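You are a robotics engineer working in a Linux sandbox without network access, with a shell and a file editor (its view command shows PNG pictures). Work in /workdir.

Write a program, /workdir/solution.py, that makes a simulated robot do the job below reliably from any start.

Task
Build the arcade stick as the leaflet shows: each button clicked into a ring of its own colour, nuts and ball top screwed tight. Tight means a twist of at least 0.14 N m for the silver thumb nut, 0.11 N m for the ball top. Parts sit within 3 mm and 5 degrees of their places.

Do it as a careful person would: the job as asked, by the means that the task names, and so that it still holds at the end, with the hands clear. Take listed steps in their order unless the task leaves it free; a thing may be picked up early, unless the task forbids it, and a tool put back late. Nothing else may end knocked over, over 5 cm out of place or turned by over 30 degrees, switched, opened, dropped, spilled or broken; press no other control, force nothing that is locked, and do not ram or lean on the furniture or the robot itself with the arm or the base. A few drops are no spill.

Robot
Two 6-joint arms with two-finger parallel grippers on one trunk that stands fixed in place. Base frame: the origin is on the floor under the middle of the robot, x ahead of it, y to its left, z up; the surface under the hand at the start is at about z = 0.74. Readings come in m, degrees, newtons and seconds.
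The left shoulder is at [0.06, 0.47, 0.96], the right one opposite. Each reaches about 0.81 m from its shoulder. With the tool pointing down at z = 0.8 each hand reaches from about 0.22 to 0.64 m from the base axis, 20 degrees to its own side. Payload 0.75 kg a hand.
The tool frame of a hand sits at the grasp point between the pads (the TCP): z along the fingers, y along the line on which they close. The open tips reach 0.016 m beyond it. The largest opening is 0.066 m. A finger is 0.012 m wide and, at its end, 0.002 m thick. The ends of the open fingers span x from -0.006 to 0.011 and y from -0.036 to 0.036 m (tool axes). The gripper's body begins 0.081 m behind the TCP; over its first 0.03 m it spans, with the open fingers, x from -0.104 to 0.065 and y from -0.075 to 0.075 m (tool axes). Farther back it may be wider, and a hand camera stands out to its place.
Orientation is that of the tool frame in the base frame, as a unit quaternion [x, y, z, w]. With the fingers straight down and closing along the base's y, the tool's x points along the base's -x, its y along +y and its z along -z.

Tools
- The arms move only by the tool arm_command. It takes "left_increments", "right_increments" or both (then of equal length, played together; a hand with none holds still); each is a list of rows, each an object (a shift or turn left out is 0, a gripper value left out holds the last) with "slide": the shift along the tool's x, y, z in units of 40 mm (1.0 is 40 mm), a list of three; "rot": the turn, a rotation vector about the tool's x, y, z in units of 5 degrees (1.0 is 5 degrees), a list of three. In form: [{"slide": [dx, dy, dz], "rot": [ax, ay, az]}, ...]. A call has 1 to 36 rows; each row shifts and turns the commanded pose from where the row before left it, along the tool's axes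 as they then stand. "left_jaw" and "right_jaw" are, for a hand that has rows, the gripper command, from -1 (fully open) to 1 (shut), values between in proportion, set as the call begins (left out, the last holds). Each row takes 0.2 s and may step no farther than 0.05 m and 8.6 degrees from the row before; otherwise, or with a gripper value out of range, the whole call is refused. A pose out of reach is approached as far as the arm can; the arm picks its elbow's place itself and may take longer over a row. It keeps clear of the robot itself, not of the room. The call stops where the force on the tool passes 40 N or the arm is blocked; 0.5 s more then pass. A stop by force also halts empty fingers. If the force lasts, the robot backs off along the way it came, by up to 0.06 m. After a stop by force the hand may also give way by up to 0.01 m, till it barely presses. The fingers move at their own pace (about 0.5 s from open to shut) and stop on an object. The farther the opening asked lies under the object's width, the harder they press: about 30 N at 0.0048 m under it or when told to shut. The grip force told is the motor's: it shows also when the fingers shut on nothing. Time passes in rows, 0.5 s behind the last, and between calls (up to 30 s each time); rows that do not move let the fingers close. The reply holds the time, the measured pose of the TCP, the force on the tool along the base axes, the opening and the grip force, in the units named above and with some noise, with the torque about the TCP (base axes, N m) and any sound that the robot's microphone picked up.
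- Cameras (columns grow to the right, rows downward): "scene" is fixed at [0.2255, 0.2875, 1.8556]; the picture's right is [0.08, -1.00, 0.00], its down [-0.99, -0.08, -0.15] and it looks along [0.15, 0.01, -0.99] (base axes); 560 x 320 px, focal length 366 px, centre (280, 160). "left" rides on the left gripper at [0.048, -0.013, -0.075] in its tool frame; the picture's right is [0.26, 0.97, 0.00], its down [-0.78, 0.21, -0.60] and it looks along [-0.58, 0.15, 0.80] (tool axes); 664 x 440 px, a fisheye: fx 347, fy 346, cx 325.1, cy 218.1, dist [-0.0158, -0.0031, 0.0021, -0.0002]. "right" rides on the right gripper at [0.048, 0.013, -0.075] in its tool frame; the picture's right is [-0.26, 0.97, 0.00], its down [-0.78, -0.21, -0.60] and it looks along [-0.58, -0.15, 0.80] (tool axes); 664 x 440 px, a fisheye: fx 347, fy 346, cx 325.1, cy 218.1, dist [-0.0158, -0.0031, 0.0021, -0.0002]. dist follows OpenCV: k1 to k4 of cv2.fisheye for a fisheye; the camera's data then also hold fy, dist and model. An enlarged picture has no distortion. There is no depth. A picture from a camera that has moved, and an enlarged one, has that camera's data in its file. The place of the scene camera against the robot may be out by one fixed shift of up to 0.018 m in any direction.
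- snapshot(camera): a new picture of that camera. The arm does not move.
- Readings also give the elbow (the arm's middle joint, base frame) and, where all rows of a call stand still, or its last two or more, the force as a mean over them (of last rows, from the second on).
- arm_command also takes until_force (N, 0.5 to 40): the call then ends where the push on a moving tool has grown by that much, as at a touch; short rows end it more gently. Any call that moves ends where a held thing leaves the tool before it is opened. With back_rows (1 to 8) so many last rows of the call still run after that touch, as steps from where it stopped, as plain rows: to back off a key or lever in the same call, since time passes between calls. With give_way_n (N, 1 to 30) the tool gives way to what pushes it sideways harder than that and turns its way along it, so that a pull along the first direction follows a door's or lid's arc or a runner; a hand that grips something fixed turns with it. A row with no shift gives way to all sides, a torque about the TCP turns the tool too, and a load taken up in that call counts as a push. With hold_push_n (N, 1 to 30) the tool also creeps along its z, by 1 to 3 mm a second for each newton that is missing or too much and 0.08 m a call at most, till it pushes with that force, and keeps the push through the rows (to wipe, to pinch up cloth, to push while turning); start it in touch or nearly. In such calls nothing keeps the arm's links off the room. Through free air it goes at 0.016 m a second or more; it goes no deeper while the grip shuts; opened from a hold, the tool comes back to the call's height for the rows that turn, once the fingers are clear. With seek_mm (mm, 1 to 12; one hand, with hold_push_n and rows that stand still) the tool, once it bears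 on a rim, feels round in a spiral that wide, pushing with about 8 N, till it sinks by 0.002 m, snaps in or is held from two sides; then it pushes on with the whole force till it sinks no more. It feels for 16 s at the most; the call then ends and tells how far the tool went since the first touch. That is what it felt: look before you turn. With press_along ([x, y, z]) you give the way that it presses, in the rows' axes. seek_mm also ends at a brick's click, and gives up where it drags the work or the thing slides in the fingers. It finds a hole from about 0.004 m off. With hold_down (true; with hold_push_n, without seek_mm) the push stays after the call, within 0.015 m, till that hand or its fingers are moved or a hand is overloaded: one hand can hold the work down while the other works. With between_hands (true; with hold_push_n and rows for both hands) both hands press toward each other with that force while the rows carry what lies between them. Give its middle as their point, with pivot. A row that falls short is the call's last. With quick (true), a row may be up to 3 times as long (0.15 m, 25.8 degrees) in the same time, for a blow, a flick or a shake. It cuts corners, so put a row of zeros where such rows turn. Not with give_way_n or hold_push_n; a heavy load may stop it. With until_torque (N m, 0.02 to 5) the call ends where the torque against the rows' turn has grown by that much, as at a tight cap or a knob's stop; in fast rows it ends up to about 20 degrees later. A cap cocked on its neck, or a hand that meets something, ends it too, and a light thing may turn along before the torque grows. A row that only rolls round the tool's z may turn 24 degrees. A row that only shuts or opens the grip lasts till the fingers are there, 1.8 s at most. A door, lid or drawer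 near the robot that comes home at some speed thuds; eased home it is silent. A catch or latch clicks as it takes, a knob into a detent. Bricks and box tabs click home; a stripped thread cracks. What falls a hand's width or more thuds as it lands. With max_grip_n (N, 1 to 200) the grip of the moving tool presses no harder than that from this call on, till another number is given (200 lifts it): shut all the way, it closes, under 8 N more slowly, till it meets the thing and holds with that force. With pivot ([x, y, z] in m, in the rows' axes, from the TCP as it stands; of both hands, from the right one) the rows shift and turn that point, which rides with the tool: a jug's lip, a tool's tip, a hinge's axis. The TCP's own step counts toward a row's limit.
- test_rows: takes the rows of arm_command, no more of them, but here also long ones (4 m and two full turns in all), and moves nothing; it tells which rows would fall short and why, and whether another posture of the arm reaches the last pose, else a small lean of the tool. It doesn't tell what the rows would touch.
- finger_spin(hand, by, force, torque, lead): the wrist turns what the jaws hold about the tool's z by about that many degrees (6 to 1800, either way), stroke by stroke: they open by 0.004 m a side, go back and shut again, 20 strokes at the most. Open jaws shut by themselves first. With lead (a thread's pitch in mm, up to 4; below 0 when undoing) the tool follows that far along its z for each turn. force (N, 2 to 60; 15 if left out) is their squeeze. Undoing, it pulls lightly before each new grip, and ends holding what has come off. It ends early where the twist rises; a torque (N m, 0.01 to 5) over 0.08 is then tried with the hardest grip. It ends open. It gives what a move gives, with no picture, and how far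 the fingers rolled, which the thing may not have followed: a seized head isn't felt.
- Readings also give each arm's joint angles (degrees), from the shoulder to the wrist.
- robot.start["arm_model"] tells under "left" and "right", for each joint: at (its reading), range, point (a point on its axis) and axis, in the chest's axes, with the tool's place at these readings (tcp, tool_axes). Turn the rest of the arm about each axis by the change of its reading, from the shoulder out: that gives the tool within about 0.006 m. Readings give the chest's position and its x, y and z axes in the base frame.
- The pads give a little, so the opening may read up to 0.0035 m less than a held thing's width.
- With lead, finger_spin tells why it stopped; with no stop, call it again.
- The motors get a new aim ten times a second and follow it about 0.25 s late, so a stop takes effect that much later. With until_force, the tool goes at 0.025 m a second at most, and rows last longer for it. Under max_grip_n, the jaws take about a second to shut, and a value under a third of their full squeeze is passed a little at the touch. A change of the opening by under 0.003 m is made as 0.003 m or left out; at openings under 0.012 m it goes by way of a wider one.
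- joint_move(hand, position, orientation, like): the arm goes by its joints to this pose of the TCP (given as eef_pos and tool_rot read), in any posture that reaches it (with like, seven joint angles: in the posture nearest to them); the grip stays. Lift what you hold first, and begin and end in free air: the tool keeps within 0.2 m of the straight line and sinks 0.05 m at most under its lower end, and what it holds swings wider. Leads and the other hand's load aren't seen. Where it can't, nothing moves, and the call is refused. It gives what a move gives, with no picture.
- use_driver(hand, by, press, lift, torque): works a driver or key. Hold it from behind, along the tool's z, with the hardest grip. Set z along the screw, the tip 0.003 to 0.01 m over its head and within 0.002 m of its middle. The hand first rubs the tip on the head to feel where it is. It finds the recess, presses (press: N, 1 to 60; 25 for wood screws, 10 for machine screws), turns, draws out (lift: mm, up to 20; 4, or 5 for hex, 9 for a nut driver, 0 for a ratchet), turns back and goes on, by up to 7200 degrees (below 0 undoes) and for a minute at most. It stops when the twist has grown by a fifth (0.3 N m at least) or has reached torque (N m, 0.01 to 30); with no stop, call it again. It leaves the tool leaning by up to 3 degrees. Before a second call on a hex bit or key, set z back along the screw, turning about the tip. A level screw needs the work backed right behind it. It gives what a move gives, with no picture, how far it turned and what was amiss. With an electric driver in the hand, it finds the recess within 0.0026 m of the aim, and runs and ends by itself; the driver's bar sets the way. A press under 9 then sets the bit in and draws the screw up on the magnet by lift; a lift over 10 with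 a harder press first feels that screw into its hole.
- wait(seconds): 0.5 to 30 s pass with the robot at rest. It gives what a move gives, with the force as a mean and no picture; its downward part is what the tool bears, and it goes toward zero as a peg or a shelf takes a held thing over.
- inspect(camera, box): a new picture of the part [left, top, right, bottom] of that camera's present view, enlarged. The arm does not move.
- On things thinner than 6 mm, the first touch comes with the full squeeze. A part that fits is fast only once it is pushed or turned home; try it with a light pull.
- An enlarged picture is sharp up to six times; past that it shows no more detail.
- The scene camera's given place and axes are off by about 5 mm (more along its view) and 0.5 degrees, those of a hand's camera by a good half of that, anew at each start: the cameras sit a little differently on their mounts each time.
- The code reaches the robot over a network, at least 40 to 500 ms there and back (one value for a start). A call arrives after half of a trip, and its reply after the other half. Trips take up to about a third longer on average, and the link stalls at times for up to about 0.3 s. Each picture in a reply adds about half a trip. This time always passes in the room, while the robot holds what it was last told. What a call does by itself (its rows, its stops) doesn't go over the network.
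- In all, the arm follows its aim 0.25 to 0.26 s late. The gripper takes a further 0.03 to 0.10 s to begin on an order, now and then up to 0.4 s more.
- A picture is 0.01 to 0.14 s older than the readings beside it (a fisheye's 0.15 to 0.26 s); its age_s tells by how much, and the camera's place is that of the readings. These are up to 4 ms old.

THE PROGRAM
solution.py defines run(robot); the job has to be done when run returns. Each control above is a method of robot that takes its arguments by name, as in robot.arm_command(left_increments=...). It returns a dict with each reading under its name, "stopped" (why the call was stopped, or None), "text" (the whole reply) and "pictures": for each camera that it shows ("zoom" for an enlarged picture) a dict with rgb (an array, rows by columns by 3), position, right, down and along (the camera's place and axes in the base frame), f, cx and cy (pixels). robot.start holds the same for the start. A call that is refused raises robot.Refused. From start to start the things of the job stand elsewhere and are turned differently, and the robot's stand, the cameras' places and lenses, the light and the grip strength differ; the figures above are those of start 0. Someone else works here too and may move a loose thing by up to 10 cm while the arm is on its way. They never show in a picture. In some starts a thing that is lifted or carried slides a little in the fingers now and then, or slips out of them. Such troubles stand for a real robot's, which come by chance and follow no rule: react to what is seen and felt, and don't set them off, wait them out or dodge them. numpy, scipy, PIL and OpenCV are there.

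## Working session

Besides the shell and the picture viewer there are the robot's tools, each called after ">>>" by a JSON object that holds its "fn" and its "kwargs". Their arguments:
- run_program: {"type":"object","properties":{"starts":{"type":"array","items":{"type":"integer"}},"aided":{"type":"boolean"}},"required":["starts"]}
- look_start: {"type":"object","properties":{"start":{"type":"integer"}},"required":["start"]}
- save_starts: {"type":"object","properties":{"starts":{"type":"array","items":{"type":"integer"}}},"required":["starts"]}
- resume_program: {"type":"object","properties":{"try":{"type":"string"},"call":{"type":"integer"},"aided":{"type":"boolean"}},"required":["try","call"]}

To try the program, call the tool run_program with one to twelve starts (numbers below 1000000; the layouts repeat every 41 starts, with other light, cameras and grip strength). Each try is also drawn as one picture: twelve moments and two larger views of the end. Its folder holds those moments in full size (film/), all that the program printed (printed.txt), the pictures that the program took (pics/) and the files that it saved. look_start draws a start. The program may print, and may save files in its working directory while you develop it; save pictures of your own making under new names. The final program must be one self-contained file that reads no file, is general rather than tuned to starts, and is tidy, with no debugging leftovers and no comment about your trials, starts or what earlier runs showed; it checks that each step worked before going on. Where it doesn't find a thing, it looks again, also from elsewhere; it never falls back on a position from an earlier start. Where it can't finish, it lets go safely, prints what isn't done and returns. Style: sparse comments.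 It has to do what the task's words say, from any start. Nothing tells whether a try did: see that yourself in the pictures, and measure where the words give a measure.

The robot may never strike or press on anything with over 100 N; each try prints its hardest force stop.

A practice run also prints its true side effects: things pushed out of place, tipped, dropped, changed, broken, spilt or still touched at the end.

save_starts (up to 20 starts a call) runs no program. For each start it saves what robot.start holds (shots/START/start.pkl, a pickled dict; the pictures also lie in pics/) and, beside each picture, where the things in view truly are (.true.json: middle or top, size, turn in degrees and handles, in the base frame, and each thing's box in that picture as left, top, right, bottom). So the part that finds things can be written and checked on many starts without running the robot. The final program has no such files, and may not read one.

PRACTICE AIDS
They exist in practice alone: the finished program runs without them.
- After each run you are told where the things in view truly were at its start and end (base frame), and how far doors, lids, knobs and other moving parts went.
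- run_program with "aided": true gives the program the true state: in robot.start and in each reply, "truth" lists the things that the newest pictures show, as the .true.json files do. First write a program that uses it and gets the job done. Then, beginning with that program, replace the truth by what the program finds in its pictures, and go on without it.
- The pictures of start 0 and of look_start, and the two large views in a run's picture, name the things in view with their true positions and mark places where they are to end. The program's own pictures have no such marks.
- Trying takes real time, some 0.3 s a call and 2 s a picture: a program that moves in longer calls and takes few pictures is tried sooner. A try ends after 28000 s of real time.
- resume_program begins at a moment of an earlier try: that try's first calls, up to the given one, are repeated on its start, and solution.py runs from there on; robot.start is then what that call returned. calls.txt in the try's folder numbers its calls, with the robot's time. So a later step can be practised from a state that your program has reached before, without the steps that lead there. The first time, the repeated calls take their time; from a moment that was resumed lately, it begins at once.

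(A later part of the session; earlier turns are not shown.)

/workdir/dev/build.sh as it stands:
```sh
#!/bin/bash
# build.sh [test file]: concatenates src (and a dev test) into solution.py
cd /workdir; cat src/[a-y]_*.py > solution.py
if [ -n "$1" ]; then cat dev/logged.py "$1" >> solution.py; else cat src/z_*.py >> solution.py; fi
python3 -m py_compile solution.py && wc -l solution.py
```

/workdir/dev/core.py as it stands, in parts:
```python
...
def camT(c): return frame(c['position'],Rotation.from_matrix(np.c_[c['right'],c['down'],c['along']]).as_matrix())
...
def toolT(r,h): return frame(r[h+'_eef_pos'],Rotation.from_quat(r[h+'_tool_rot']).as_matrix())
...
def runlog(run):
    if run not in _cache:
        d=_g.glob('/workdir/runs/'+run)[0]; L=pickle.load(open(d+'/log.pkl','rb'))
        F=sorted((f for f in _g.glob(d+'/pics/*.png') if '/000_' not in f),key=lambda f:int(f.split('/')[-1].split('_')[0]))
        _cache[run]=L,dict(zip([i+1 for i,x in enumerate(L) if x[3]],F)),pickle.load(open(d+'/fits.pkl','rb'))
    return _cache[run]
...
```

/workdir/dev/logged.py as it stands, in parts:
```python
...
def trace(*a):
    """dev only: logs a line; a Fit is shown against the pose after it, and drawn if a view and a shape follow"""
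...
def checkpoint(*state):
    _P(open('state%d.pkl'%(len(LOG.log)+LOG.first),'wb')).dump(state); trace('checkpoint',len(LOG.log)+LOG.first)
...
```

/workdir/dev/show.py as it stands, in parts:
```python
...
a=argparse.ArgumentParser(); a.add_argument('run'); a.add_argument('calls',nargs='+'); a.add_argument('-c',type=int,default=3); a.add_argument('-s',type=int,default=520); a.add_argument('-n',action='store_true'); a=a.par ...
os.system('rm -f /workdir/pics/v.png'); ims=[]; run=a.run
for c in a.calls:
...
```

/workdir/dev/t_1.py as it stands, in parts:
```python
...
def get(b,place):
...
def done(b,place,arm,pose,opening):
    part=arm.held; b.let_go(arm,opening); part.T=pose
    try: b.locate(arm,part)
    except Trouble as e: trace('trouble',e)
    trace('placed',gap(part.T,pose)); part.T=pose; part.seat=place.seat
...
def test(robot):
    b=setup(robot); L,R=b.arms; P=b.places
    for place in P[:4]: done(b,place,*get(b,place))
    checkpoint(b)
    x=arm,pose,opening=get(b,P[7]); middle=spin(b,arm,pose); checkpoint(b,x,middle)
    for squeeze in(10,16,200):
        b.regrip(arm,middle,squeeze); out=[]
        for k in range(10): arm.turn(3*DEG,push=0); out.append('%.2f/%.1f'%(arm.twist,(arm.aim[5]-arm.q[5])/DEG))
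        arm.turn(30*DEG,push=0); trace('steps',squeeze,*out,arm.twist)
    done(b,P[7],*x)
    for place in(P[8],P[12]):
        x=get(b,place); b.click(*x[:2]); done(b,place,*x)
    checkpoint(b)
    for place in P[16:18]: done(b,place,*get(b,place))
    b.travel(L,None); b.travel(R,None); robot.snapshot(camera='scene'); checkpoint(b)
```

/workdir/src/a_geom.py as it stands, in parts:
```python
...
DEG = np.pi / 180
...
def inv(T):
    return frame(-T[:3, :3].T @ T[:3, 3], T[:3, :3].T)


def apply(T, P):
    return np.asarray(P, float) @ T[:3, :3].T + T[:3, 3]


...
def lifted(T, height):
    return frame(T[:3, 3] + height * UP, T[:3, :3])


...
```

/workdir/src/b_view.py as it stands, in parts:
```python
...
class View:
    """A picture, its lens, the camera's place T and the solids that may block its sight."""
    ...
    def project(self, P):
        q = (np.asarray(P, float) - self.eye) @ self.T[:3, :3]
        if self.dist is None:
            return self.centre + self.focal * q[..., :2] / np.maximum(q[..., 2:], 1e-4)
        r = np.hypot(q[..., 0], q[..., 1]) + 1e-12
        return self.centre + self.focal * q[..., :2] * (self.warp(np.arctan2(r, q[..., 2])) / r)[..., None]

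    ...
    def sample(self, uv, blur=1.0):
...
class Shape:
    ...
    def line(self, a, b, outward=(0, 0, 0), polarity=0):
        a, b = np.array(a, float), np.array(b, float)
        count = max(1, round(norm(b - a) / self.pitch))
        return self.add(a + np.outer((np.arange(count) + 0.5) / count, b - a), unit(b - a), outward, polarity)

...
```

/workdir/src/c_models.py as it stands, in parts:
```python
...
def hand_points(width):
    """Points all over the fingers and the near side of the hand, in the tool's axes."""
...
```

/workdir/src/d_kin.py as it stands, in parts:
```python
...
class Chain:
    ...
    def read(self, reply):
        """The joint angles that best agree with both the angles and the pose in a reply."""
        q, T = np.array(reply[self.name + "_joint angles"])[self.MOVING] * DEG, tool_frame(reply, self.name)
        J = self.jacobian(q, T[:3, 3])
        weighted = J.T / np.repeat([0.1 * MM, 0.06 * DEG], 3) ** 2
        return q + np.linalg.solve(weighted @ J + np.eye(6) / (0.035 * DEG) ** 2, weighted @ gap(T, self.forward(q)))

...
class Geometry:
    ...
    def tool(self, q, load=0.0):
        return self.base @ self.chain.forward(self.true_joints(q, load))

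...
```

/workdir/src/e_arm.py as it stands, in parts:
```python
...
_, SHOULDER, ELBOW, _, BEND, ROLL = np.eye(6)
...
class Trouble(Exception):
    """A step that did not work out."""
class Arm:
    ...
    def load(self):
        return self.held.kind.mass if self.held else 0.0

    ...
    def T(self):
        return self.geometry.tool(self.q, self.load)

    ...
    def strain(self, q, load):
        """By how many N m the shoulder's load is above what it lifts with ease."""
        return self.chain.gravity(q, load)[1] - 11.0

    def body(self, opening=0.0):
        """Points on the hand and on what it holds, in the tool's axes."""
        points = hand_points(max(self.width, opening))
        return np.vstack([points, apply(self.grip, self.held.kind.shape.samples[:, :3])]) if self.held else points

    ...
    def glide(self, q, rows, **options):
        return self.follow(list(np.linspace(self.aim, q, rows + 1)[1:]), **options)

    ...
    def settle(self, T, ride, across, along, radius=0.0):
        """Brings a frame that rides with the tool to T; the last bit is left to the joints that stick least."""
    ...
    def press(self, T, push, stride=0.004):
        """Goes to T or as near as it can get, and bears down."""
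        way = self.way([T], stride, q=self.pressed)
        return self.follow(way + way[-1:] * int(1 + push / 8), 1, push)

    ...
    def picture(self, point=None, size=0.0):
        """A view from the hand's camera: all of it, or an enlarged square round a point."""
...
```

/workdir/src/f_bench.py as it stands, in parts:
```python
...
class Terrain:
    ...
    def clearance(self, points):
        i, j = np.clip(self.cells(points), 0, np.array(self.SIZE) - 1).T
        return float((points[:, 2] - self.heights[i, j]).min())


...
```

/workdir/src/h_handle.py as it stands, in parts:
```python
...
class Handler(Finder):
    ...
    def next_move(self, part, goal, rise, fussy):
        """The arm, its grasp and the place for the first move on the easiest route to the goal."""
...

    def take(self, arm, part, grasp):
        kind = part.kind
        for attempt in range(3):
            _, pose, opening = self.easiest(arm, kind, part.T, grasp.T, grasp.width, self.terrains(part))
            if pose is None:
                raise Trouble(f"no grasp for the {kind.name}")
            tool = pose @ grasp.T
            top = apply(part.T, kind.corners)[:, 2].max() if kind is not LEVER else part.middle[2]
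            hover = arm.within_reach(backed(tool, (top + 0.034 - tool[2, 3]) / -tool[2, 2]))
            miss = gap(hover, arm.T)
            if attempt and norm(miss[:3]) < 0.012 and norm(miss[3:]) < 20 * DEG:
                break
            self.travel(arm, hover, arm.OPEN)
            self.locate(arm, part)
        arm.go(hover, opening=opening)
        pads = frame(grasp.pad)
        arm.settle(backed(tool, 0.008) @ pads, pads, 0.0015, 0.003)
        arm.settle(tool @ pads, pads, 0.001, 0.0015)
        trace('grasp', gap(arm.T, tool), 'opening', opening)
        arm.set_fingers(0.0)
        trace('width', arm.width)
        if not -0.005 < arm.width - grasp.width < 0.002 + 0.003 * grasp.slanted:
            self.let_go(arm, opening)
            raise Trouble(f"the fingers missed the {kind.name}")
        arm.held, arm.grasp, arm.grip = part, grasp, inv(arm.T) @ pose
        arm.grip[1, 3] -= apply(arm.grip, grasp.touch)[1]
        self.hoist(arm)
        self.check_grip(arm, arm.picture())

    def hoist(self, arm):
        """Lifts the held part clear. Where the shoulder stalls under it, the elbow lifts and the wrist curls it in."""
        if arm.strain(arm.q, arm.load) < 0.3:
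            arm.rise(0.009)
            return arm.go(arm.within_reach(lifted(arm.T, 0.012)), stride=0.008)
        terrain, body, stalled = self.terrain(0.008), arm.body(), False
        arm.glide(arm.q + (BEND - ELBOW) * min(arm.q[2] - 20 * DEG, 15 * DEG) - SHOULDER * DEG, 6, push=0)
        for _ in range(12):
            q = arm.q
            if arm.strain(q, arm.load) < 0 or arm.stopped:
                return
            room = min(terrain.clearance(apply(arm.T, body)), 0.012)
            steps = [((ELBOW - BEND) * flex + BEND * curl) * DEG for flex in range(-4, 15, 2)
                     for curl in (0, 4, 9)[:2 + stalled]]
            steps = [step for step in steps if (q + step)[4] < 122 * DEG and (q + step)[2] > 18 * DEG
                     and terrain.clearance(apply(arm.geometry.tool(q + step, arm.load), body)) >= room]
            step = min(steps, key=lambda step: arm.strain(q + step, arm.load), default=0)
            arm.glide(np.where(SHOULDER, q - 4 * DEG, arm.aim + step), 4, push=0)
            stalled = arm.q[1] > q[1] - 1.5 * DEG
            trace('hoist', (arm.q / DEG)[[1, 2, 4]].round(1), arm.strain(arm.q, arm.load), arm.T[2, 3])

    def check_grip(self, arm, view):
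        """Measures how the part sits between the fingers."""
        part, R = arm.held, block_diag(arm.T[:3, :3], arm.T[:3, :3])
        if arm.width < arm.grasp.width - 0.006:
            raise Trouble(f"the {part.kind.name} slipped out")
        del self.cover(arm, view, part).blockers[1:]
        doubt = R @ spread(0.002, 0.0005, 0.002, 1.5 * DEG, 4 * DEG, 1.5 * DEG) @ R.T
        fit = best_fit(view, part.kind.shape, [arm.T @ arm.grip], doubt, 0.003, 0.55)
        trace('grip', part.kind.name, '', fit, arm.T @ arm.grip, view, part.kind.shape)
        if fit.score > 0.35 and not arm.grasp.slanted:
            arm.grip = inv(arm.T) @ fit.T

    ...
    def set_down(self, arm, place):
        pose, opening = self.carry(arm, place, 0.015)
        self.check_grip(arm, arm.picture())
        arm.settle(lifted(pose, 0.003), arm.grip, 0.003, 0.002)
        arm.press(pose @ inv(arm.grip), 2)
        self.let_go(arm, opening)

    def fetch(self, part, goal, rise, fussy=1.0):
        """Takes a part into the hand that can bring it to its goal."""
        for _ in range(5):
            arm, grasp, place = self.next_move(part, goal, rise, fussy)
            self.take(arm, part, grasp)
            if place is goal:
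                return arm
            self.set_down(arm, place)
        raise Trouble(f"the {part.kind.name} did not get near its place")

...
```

```bash
cd /workdir; python3 - <<'E'
p='/workdir/src/h_handle.py'; s=open(p).read()
a=s.index('        terrain, body, stalled = self.terrain(0.008)'); b=s.index('    def check_grip(')
s=s[:a]+'''        body, before = arm.body(), arm.q
        arm.glide(before + (BEND - ELBOW) * min(before[2] - 20 * DEG, 16 * DEG) - SHOULDER * DEG, 6, push=0)
        for _ in range(16):
            q, points = arm.q, apply(arm.T, body)
            if arm.strain(q, arm.load) < 0 or arm.stopped:
                break
            stalled, before = q[1] > before[1] - 0.6 * DEG, q
            terrain = self.terrain(0.008, ground=min(points[:, 2].min() - 0.008, self.ground + 0.07))
            room = min(terrain.clearance(points), 0.008) - 0.001
            steps = [((ELBOW - BEND) * flex + BEND * curl) * DEG for flex in range(-4, 15, 2)
                     for curl in ((0, 4, 8, 12) if stalled else (0, 4))]
            steps = [step for step in steps if (q + step)[4] < 123 * DEG and (q + step)[2] > 17 * DEG
                     and terrain.clearance(apply(arm.geometry.tool(q + step, arm.load), body)) > room]
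            step = min(steps, key=lambda step: arm.strain(q + step, arm.load), default=0)
            arm.glide(np.where(SHOULDER, q - (1.2 if stalled else 3) * DEG, arm.aim + step), 4, push=0)
            trace('hoist', (arm.q / DEG)[[1, 2, 4]].round(1), arm.strain(arm.q, arm.load), arm.T[2, 3])

'''+s[b:]
s=s.replace('''            if pose is None:
                raise Trouble(f"no grasp for the {kind.name}")
''','''            if pose is None:
                return False
''').replace('''        self.hoist(arm)
        self.check_grip(arm, arm.picture())
''','''        self.hoist(arm)
        self.check_grip(arm, arm.picture())
        return True
''').replace('''    def take(self, arm, part, grasp):
''','''    def take(self, arm, part, grasp):
        """Picks a part up; False if a closer look shows that the grasp does not suit."""
''').replace('''        for _ in range(5):
            arm, grasp, place = self.next_move(part, goal, rise, fussy)
            self.take(arm, part, grasp)
            if place is goal:
                return arm
            self.set_down(arm, place)
''','''        for _ in range(7):
            arm, grasp, place = self.next_move(part, goal, rise, fussy)
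            if self.take(arm, part, grasp):
                if place is goal:
                    return arm
                self.set_down(arm, place)
''').replace('''        arm.settle(lifted(pose, 0.003), arm.grip, 0.003, 0.002)
        arm.press(pose @ inv(arm.grip), 2)
''','''        arm.settle(lifted(pose, 0.004 + 0.008 * arm.grasp.slanted), arm.grip, 0.003, 0.003)
        arm.press(pose @ inv(arm.grip), 2)
''')
open(p,'w').write(s)
p='/workdir/dev/t_1.py'; s=open(p).read()
s=s.replace("for place in P[:4]: done(b,place,*get(b,place))\n    checkpoint(b)","for place in P[:4]: done(b,place,*get(b,place)); checkpoint(b)")
open(p,'w').write(s)
E
dev/build.sh dev/t_1.py; for n in 1; do (timeout 250 python3 dev/mock.py $n | tail -1 | cut -c1-200; grep -E "route|trouble|hoist|Error" /tmp/log.txt | cut -c1-110 | head -14); done
```

```text
1615 solution.py
real 7 s, sim 377 s
  40   48s route board left [0. 0. 0.] [0.4717 0.2868 0.7602] 1.066
  63   71s route weight left [0. 0. 0.] [0.4047 0.2866 0.7565] 4.102
  71   83s hoist [ 60.   20.  100.9] 1.831 0.9203
  72   84s hoist [ 57.   18.  106.9] 1.553 0.9604
  73   86s hoist [ 54.   18.  110.9] 1.275 0.9898
  74   87s hoist [ 51.   18.  114.9] 0.9643 1.019
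  75   88s hoist [ 48.   18.  118.9] 0.6201 1.047
  76   90s hoist [ 45.   18.  122.9] 0.2437 1.074
  77   91s hoist [ 42.   18.  122.9] -0.03859 1.1
  92  107s route lever unit left [0. 0. 0.] [0.4373 0.4047 0.7565] 0.1501
 115  132s route panel left [  0.   0. -40.] [0.4376 0.3267 0.8025] 0.0617
 138  158s route nut left [ 0. -5.  0.] [0.504  0.2109 0.8125] 2.125
 267  343s route button left [0. 0. 0.] [0.4525 0.3427 0.7861] 3.646e-07
```

>>> {"fn": "run_program", "kwargs": {"starts": [1,8,12], "aided": true}}

```text
start 1: the program ran to its end; ended at 618 s after 420 calls; force stops 0; side effects: as button0 is still touched; picture: runs/020_start1/film.png
truly, at the start (base frame, m): steel weight middle [0.589, 0.216, 0.756], turned -124.0 degrees; encoder board middle [0.612, 0.398, 0.755], turned -1.0 degrees; lever unit middle [0.551, 0.694, 0.794], turned 77.0 degrees; button panel middle [0.405, 0.628, 0.772], turned -90.0 degrees; dust washer middle [0.57, 0.128, 0.761], turned 90.0 degrees; shaft sleeve middle [0.563, 0.057, 0.762], turned 54.0 degrees; silver thumb nut middle [0.327, 0.172, 0.755], turned -27.0 degrees; silver thumb nut middle [0.518, 0.084, 0.755], turned -25.0 degrees; silver thumb nut middle [0.581, -0.092, 0.755], turned 155.0 degrees; silver thumb nut middle [0.525, -0.007, 0.755], turned -79.0 degrees; red arcade button middle [0.436, 0.081, 0.763], turned 102.0 degrees; red arcade button middle [0.338, -0.05, 0.763], turned -18.0 degrees; yellow arcade button middle [0.356, -0.143, 0.756], turned -11.0 degrees; yellow arcade button middle [0.465, 0.024, 0.763], turned 84.0 degrees; green arcade button middle [0.59, 0.014, 0.763], turned -5.0 degrees; green arcade button middle [0.276, 0.068, 0.756], turned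 -93.0 degrees
truly, at the end (base frame, m): steel weight middle [0.436, 0.285, 0.762], turned 102.0 degrees; encoder board middle [0.502, 0.298, 0.765], turned -78.0 degrees; lever unit middle [0.445, 0.407, 0.8], turned 12.0 degrees; button panel middle [0.462, 0.33, 0.802], turned -78.0 degrees; dust washer middle [0.57, 0.128, 0.761], turned 90.0 degrees; shaft sleeve middle [0.563, 0.057, 0.762], turned 54.0 degrees; silver thumb nut middle [0.327, 0.172, 0.755], turned -27.0 degrees; silver thumb nut middle [0.549, 0.23, 0.811], turned 4.0 degrees; silver thumb nut middle [0.581, -0.092, 0.755], turned 155.0 degrees; silver thumb nut middle [0.525, -0.007, 0.755], turned -79.0 degrees; red arcade button middle [0.456, 0.345, 0.825], turned 130.0 degrees; red arcade button middle [0.338, -0.05, 0.763], turned -18.0 degrees; yellow arcade button middle [0.356, -0.143, 0.756], turned -11.0 degrees; yellow arcade button middle [0.465, 0.024, 0.763], turned 84.0 degrees; green arcade button middle [0.59, 0.014, 0.763], turned -5.0 degrees; green arcade button middle [0.276, 0.068, 0.756], turned -93.0 degrees
lace)
           ~~~~~~~^^^^^^^^^^^^
  File "solution.py", line 1483, in bring
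    pose = self.insert(arm, pose, place.entry, place.catch, place.home)
  File "solution.py", line 1446, in insert
    raise Trouble(f"the {arm.held.kind.name} did not go in")
<run_path>.Trouble: the button did not go in

real 998 s, sim 618 s

start 8: the program ran to its end; ended at 188 s after 128 calls; force stops 0; side effects: none; picture: runs/020_start8/film.png
truly, at the start (base frame, m): steel weight middle [0.544, 0.086, 0.756], turned -141.0 degrees; encoder board middle [0.563, 0.386, 0.755], turned 17.0 degrees; lever unit middle [0.493, 0.458, 0.794], turned -93.0 degrees; button panel middle [0.355, 0.428, 0.772], turned -90.0 degrees; dust washer middle [0.52, -0.072, 0.761], turned 90.0 degrees; shaft sleeve middle [0.42, -0.144, 0.762], turned 164.0 degrees; silver thumb nut middle [0.408, -0.036, 0.755], turned 2.0 degrees; silver thumb nut middle [0.486, -0.12, 0.755], turned -45.0 degrees; silver thumb nut middle [0.541, -0.217, 0.755], turned -169.0 degrees; silver thumb nut middle [0.549, -0.141, 0.755], turned -27.0 degrees; red arcade button middle [0.349, -0.13, 0.763], turned -8.0 degrees; red arcade button middle [0.353, -0.182, 0.763], turned -13.0 degrees; yellow arcade button middle [0.272, 0.064, 0.763], turned 80.0 degrees; yellow arcade button middle [0.423, -0.229, 0.763], turned -157.0 degrees; green arcade button middle [0.284, -0.254, 0.763], turned -156.0 degrees; green arcade button middle [0.528, -0.34, 0.756], turned 39.0 degrees
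truly, at the end (base frame, m): steel weight middle [0.212, 0.186, 0.748], turned 90.0 degrees; encoder board middle [0.424, 0.088, 0.765], turned -90.0 degrees; lever unit middle [0.493, 0.458, 0.794], turned -93.0 degrees; button panel middle [0.354, 0.428, 0.772], turned -90.0 degrees; dust washer middle [0.519, -0.072, 0.761], turned 90.0 degrees; shaft sleeve middle [0.42, -0.144, 0.762], turned 164.0 degrees; silver thumb nut middle [0.408, -0.036, 0.755], turned 2.0 degrees; silver thumb nut middle [0.486, -0.12, 0.755], turned -45.0 degrees; silver thumb nut middle [0.541, -0.217, 0.755], turned -169.0 degrees; silver thumb nut middle [0.549, -0.141, 0.755], turned -27.0 degrees; red arcade button middle [0.349, -0.13, 0.763], turned -8.0 degrees; red arcade button middle [0.353, -0.182, 0.763], turned -13.0 degrees; yellow arcade button middle [0.272, 0.064, 0.763], turned 80.0 degrees; yellow arcade button middle [0.423, -0.229, 0.763], turned -157.0 degrees; green arcade button middle [0.284, -0.254, 0.763], turned -156.0 degrees; green arcade button middle [0.528, -0.34, 0.756], turned 39.0 degrees
      ~~~~~~~~~^^^^^^^^^^^^^^^^^^
  File "solution.py", line 1316, in take
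    self.check_grip(arm, arm.picture())
    ~~~~~~~~~~~~~~~^^^^^^^^^^^^^^^^^^^^
  File "solution.py", line 1345, in check_grip
    raise Trouble(f"the {part.kind.name} slipped out")
<run_path>.Trouble: the weight slipped out

real 255 s, sim 188 s

start 12: the program ran to its end; ended at 238 s after 144 calls; force stops 0; side effects: none; picture: runs/020_start12/film.png
truly, at the start (base frame, m): steel weight middle [0.595, 0.112, 0.756], turned -52.0 degrees; encoder board middle [0.587, 0.239, 0.755], turned 29.0 degrees; lever unit middle [0.578, 0.487, 0.794], turned 33.0 degrees; button panel middle [0.405, 0.378, 0.772], turned -90.0 degrees; dust washer middle [0.57, -0.122, 0.761], turned 90.0 degrees; shaft sleeve middle [0.596, -0.19, 0.762], turned 99.0 degrees; silver thumb nut middle [0.286, -0.203, 0.749], turned -8.0 degrees; silver thumb nut middle [0.434, -0.357, 0.755], turned -128.0 degrees; silver thumb nut middle [0.51, -0.221, 0.755], turned 52.0 degrees; silver thumb nut middle [0.512, -0.344, 0.755], turned 157.0 degrees; red arcade button middle [0.345, -0.242, 0.763], turned 90.0 degrees; yellow arcade button middle [0.335, -0.095, 0.763], turned -20.0 degrees; yellow arcade button middle [0.415, -0.307, 0.763], turned 90.0 degrees; green arcade button middle [0.364, -0.323, 0.763], turned 70.0 degrees; green arcade button middle [0.296, -0.335, 0.763], turned 93.0 degrees; blue arcade button middle [0.415, -0.242, 0.763], turned 90.0 degrees
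truly, at the end (base frame, m): steel weight middle [0.28, 0.065, 0.752], turned -90.0 degrees; encoder board middle [0.474, 0.038, 0.765], turned -90.0 degrees; lever unit middle [0.577, 0.487, 0.794], turned 33.0 degrees; button panel middle [0.404, 0.378, 0.772], turned -90.0 degrees; dust washer middle [0.569, -0.122, 0.761], turned 90.0 degrees; shaft sleeve middle [0.596, -0.19, 0.762], turned 99.0 degrees; silver thumb nut middle [0.287, -0.204, 0.749], turned -14.0 degrees; silver thumb nut middle [0.434, -0.357, 0.755], turned -128.0 degrees; silver thumb nut middle [0.512, -0.344, 0.755], turned 157.0 degrees; red arcade button middle [0.487, -0.125, 0.763], turned -41.0 degrees; red arcade button middle [0.345, -0.242, 0.763], turned 90.0 degrees; yellow arcade button middle [0.335, -0.095, 0.763], turned -20.0 degrees; yellow arcade button middle [0.415, -0.307, 0.763], turned 90.0 degrees; green arcade button middle [0.364, -0.323, 0.763], turned 70.0 degrees; green arcade button middle [0.296, -0.335, 0.763], turned 93.0 degrees; blue arcade button middle [0.415, -0.242, 0.763], turned 90.0 degrees
@ place.stop, place.rise, place.fussy)
  File "solution.py", line 1387, in fetch
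    if self.take(arm, part, grasp):
       ~~~~~~~~~^^^^^^^^^^^^^^^^^^
  File "solution.py", line 1312, in take
    raise Trouble(f"the fingers missed the {kind.name}")
<run_path>.Trouble: the fingers missed the weight

real 368 s, sim 238 s
```

```bash
cd /workdir; for n in 1 8 12; do echo "== $n"; grep -E "route|trouble|Trouble|Error|placed|stroke|steps|press|tilt|>" runs/020_start$n/log.txt | grep -v "{'stops so far': [0-9]*}" | cut -c1-150 | head -44; done
```

```text
== 1
  40   68s route board left [0. 0. 0.] [0.4779 0.2925 0.755 ] 1.07
  70  108s placed [ 0.2 -0.2  0.3 -0.2  0.2 -0.2]
  71  108s route weight left [0. 0. 0.] [0.4112 0.292  0.7513] 4.324
  80  125s    > arm_command {'stopped': 'stopped in row 4 (left hand): the arm was blocked; the commanded pose is now the measured one', 'stops so far
  96  147s placed [ 1.1 -0.9 -2.5 -0.8  0.1  0. ]
  97  147s route lever unit left [0. 0. 0.] [0.4433 0.4111 0.7513] 0.1567
  99  152s trouble the lever unit is not where it was
 100  152s route lever unit left [0. 0. 0.] [0.4433 0.4111 0.7513] 0.151
 128  193s placed [-0.1  0.2  0.   0.   0.  -0. ]
 129  193s route panel left [  0.   0. -40.] [0.4443 0.3324 0.7973] 0.06324
 158  234s placed [ 0.4 -0.9  0.9 -0.1 -0.1 -0.1]
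 159  234s route nut left [ 0. -5.  0.] [0.5111 0.2168 0.8073] 2.124
 189  270s tilt 5.118
 190  272s stroke 157.6 twist 0.02417 lag -0.125 lift 6.1 [-1.3976 -0.0913 16.5688] 0.02 31.2
 196  286s stroke 477.7 twist -0.001418 lag -0.2154 lift 0.9 [ 0.4044 -0.3045 12.7865] 0.0207 8.1
 202  300s stroke 796.9 twist 0.03112 lag -0.7207 lift 1.5 [-0.0595  0.0283 13.9972] 0.0207 8.7
 210  315s stroke 1115 twist 0.05539 lag -0.6259 lift 1 [-0.1866 -0.0239 12.7771] 0.0207 8.5
 215  328s stroke 1435 twist -0.009246 lag -0.2057 lift 2 [-1.6064 -0.0567 11.4515] 0.0207 8.1
 221  341s stroke 1756 twist 0.002867 lag -0.007495 lift -0.4 [-0.5601  0.0554  9.4256] 0.0207 9.6
 228  355s stroke 2075 twist 0.0324 lag -0.2923 lift 1.3 [-0.2101 -0.0401 11.2767] 0.0207 9
 233  368s    > arm_command {'stopped': 'stopped in row 13 (left hand): the held thing left the tool; the commanded pose is now the measured one', 'st
 233  368s stroke 2347 twist -0.01302 lag 0 lift -0.8 [ 4.8607 16.9259  7.9922] 0 9.4
 243  388s stroke 2664 twist 0.00415 lag -0.4402 lift 0.5 [-0.819   0.6599 10.4047] 0 0.1
 249  402s stroke 2984 twist -0.01323 lag 0.09303 lift 0.7 [-1.8552  0.8843  7.9063] 0 0.1
 255  416s stroke 3305 twist -0.02783 lag 0.01455 lift 0 [-1.7398  1.0515  8.9694] 0.0002 0
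 261  430s stroke 3624 twist 0.02499 lag -0.5258 lift 0.4 [-1.8445  2.4055  7.8729] 0.0007 0.1
 283  460s steps 10 0.02/-0.3 -0.01/-0.2 0.01/-0.2 -0.01/-0.1 -0.00/-0.1 0.03/-0.0 -0.01/-0.0 -0.02/-0.3 0.02/-0.0 0.03/-0.2 -0.02893
 300  480s steps 16 0.04/0.2 0.01/-0.3 -0.00/-0.4 -0.00/-0.4 -0.02/-0.2 0.02/-0.7 -0.02/-0.4 -0.01/0.1 0.01/-0.3 0.01/-0.3 0.01881
 315  496s steps 200 -0.04/-0.2 0.04/-0.0 0.02/-0.2 0.04/-0.2 -0.01/-0.0 0.05/-0.0 0.03/0.1 -0.05/0.1 -0.01/-0.0 0.01/0.2 0.03112
 320  502s trouble the nut is not where it was
 320  502s placed [0. 0. 0. 0. 0. 0.]
 321  502s route button left [0. 0. 0.] [0.4596 0.3477 0.7809] 1.119e-07
 333  520s trouble the fingers missed the button
 334  520s route button left [0. 0. 0.] [0.4596 0.3477 0.7809] 1.118e-07
 420  618s trouble the button did not go in
    raise Trouble(f"the {arm.held.kind.name} did not go in")
<run_path>.Trouble: the button did not go in
== 8
  40   71s route board left [0. 0. 0.] [0.4258 0.0858 0.7564] 0.01475
  67  107s placed [ 0.5 -1.   0.6 -0.2  0.1 -0. ]
  68  107s route weight left [-13.   0.   0.] [0.2417 0.1853 0.7467] relay 10.4
  94  151s route weight left [0. 0. 0.] [0.3592 0.0859 0.7527] 1.034
  96  153s trouble the weight is not where it was
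  97  153s route weight left [0. 0. 0.] [0.3592 0.0859 0.7527] 1.011
  98  155s    > arm_command {'left hand out of reach, approached as far as the arm can': "row 1 (row 1: the arm would meet the robot's body; short by 
 100  157s    > arm_command {'left hand out of reach, approached as far as the arm can': "row 1 (row 1: the arm would meet the robot's body; short by 
 102  160s    > arm_command {'left hand out of reach, approached as far as the arm can': "row 2 (row 2: the arm would meet the robot's body; short by 
 103  161s    > arm_command {'left hand out of reach, approached as far as the arm can': "row 1 (row 1: the arm would meet the robot's body; short by 
 104  162s    > arm_command {'left hand out of reach, approached as far as the arm can': "row 1 (row 1: the arm would meet the robot's body; short by 
 106  164s    > arm_command {'left hand out of reach, approached as far as the arm can': "row 1 (row 1: the arm would meet the robot's body; short by 
 112  172s trouble the fingers missed the weight
 113  172s route weight left [0. 0. 0.] [0.3592 0.0859 0.7527] 1.01
 114  174s    > arm_command {'left hand out of reach, approached as far as the arm can': "row 1 (row 1: the arm would meet the robot's body; short by 
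 116  176s    > arm_command {'left hand out of reach, approached as far as the arm can': "row 1 (row 1: the arm would meet the robot's body; short by 
 119  179s    > arm_command {'left hand out of reach, approached as far as the arm can': "row 1 (row 1: the arm would meet the robot's body; short by 
 120  180s    > arm_command {'left hand out of reach, approached as far as the arm can': "row 1 (row 1: the arm would meet the robot's body; short by 
 121  181s    > arm_command {'left hand out of reach, approached as far as the arm can': "row 1 (row 1: the arm would meet the robot's body; short by 
 122  182s    > arm_command {'left hand out of reach, approached as far as the arm can': "row 1 (row 1: the arm would meet the robot's body; short by 
 123  183s    > arm_command {'left hand out of reach, approached as far as the arm can': "row 1 (row 1: the arm would meet the robot's body; short by 
 124  184s    > arm_command {'left hand out of reach, approached as far as the arm can': "row 1 (row 1: the arm would meet the robot's body; short by 
 126  186s    > arm_command {'stopped': 'stopped in row 1 (left hand): the held thing left the tool; the commanded pose is now the measured one', 'sto
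 128  188s trouble the weight slipped out
    raise Trouble(f"the {part.kind.name} slipped out")
<run_path>.Trouble: the weight slipped out
== 12
  40   82s route board left [0. 0. 0.] [0.4701 0.0376 0.7565] 3.11
  72  129s placed [-0.1 -0.2 -0.9 -0.1  0.2 -0.4]
  73  129s route weight left [ 13. -15.  -2.] [0.2866 0.0577 0.7468] relay 17.66
  75  133s route weight left [  7. -15.  -1.] [0.2866 0.0577 0.7468] relay 16.68
 104  184s route weight left [0. 0. 0.] [0.4036 0.0376 0.7528] 5.993
 115  200s trouble the fingers missed the weight
 116  200s route weight left [0. 0. 0.] [0.4036 0.0376 0.7528] 5.947
 131  221s trouble the fingers missed the weight
 132  221s route weight left [0. 0. 0.] [0.4036 0.0376 0.7528] 5.947
 144  238s trouble the fingers missed the weight
    raise Trouble(f"the fingers missed the {kind.name}")
<run_path>.Trouble: the fingers missed the weight
```

```bash
cd /workdir
grep -m2 "robot's body" runs/020_start8/log.txt | cut -c90-330; dev/py <<'E'
import json
ims=[]
for n in (8,12,18):
    f=glob.glob(f'/workdir/shots/{n}/pics/*scene.png')[0]; p=load(f); v=View(p,camT(p))
    tr=json.load(open(f.replace('.png','.true.json')))['things']; PC=np.array(next(t for t in tr if 'panel' in t['name'])['centre'])+[.035,-.3,0]
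    g=.002; P=np.stack([*np.meshgrid(np.arange(.35,-.35,-g),np.arange(.7,-.7,-g),indexing='ij'),],-1); P=np.dstack([P+PC[:2],np.full(P.shape[:2],.748)])
    im=(255*(v.sample(v.project(P),.7)/255)**.7).astype('u1').copy()
    for X in np.arange(-.3,.31,.1): cv2.line(im,(0,int((.35-X)/g)),(30,int((.35-X)/g)),(255,255,0)); cv2.line(im,(335,int((.35-X)/g)),(365,int((.35-X)/g)),(255,255,0))
    for Y in np.arange(-.6,.61,.1): cv2.line(im,(int((.7-Y)/g),165),(int((.7-Y)/g),185),(255,255,0))
    ims.append(im)
cv2.imwrite('/workdir/pics/v.png',np.vstack(ims)[...,::-1])
E
```

```text
"row 1 (row 1: the arm would meet the robot's body; short by 0.007 m and 0.0 degrees)"}
"row 1 (row 1: the arm would meet the robot's body; short by 0.004 m and 0.0 degrees)"}
```

View /workdir/pics/v.png

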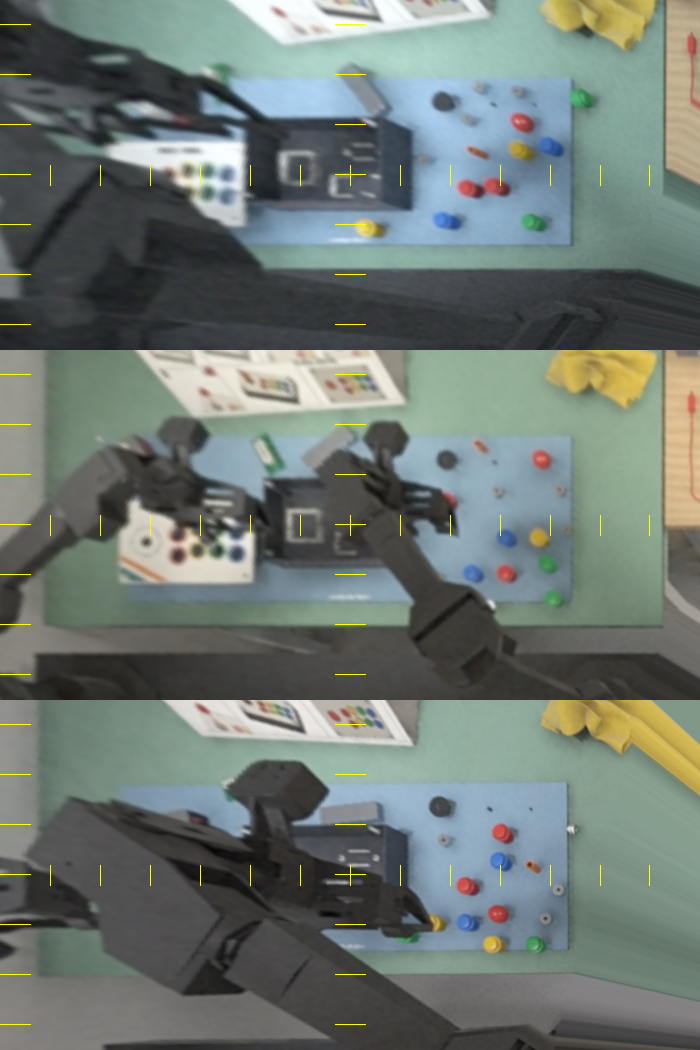

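```bash
cd /workdir; sed -n '/route weight/,/grip weight/p' runs/020_start1/log.txt | cut -c1-100 | grep -v "stops so far': 1}" | tail -9; grep hoist runs/020_start8/log.txt | cut -c1-70 | head -14; awk '$1>=321 && $1<=356' runs/020_start1/log.txt | grep -v "stops so far" | cut -c1-110 | head -24; grep checkpoint runs/020_start1/log.txt | tr '\n' ' '; dev/py <<'E'
L,F,_=runlog('020_start8'); 
for j in (98,100,102,103,104,106,120,122):
    r=L[j-1][2]; T=toolT(r,'left'); P=apply(T,hand_points(.066)); k=P[:,0].argmin(); print(j,T[:3,3].round(3),T[:3,0].round(2),T[:3,2].round(2),P[k].round(3),(hand_points(.066)[k]*1e3).round())
E
```

```text
  71  108s route weight left [0. 0. 0.] [0.4112 0.292  0.7513] 4.324
  73  113s locate weight 0.66/201 [ 0.7  1.1  0.9 -0.  -0.   0.2] pic73
  76  118s grasp [ 0.2 -0.  -0.8  0.2  0.4  0.1] opening 0.046
  77  119s width 0.0338
  79  123s hoist [ 65.8  23.1 106.7] 1.678 0.8411
  80  125s    > arm_command {'stopped': 'stopped in row 4 (left hand): the arm was blocked; the comm
  80  125s hoist [ 65.7  23.5 116.9] 1.365 0.8519
  81  125s grip weight 0.58/168 [-0.   0.9 -0.7  0.1  0.   0.2] pic81
  77  123s hoist [60.4 27.9 91.4] 1.968 0.8672
  78  125s hoist [ 60.4  25.6 106.3] 1.562 0.8831
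  79  126s hoist [ 60.8  18.9 123.6] 1.18 0.9256
  80  128s hoist [ 60.1  33.7 121.3] 0.8965 0.8759
  81  129s hoist [ 57.2  35.7 119.6] 0.8315 0.8896
  82  131s hoist [ 54.6  41.1 117.8] 0.6447 0.8895
  83  132s hoist [ 51.6  48.  115.2] 0.379 0.8864
  84  134s hoist [ 48.5  52.  115.1] 0.1364 0.8977
  85  136s hoist [ 45.6  59.8 111.4] -0.2091 0.8882
 321  502s route button left [0. 0. 0.] [0.4596 0.3477 0.7809] 1.119e-07
 323  506s locate button 0.49/355 [ 2.4 -0.3 -1.1 -0.2 -0.2  0. ] pic323
 328  513s grasp [ 0.6  0.   1.4  0.2 -0.3 -0.1] opening 0.0312
 329  515s width 0.0274
 333  520s trouble the fingers missed the button
 334  520s route button left [0. 0. 0.] [0.4596 0.3477 0.7809] 1.118e-07
 336  522s locate button 0.49/352 [ 2.4 -0.8 -1.  -0.3 -0.2  0. ] pic336
 344  531s grasp [-0.2 -0.4  1.3  0.4 -0.  -0.3] opening 0.0312
 345  533s width 0.0228
 348  535s grip button 0.35/259 [ 0.3 -0.5 -0.7 -0.6 -0.2 -0. ] pic348
 350  540s grip button 0.36/265 [-1.7  0.6  1.2 -0.4  2.6  0. ] pic350
 350  540s track left 0.37/578 [-19.4  -6.9   1.1  -0.1  -0.2  11.8] pic350
 351  540s grip button 0.37/253 [ 0.8 -0.2 -1.1  0.4 -0.3 -0. ] pic351
 351  540s track left 0.35/571 [-17.9  -7.4   2.1  -0.2  -0.6  11.8] pic351
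 353  547s grip button 0.29/254 [ 0.5 -0.1 -0.6  0.1 -0.3 -0. ] pic353
 353  547s track left 0.34/511 [-19.9  -6.7   0.6  -0.   -0.1  11.8] pic353
 356  553s tap [-0. -0.] [ 0.304  -0.1443]
 356  553s    sink [ 1.9 -0.7 25.  -0.3 -0.3 -0.1] 1.3
  70  108s checkpoint 70   96  147s checkpoint 96  128  193s checkpoint 128  158  234s checkpoint 158  266  441s checkpoint 266 98 [0.239 0.18  0.799] [0.08 1.   0.03] [ 0.03  0.02 -1.  ] [0.154 0.08  0.875] [-104.  -75.  -81.]
100 [0.238 0.181 0.797] [0.08 1.   0.03] [ 0.03  0.03 -1.  ] [0.153 0.081 0.873] [-104.  -75.  -81.]
102 [0.233 0.178 0.765] [0.08 1.   0.03] [ 0.03  0.02 -1.  ] [0.147 0.079 0.842] [-104.  -75.  -81.]
103 [0.232 0.178 0.765] [0.08 1.   0.03] [ 0.03  0.02 -1.  ] [0.147 0.079 0.842] [-104.  -75.  -81.]
104 [0.232 0.179 0.765] [0.08 1.   0.03] [ 0.03  0.02 -1.  ] [0.147 0.08  0.841] [-104.  -75.  -81.]
106 [0.232 0.179 0.765] [0.08 1.   0.03] [ 0.03  0.02 -1.  ] [0.147 0.08  0.841] [-104.  -75.  -81.]
120 [0.231 0.18  0.771] [0.07 1.   0.03] [ 0.02  0.03 -1.  ] [0.147 0.079 0.848] [-104.  -75.  -81.]
122 [0.23  0.18  0.771] [0.07 1.   0.03] [ 0.02  0.03 -1.  ] [0.147 0.079 0.847] [-104.  -75.  -81.]
```

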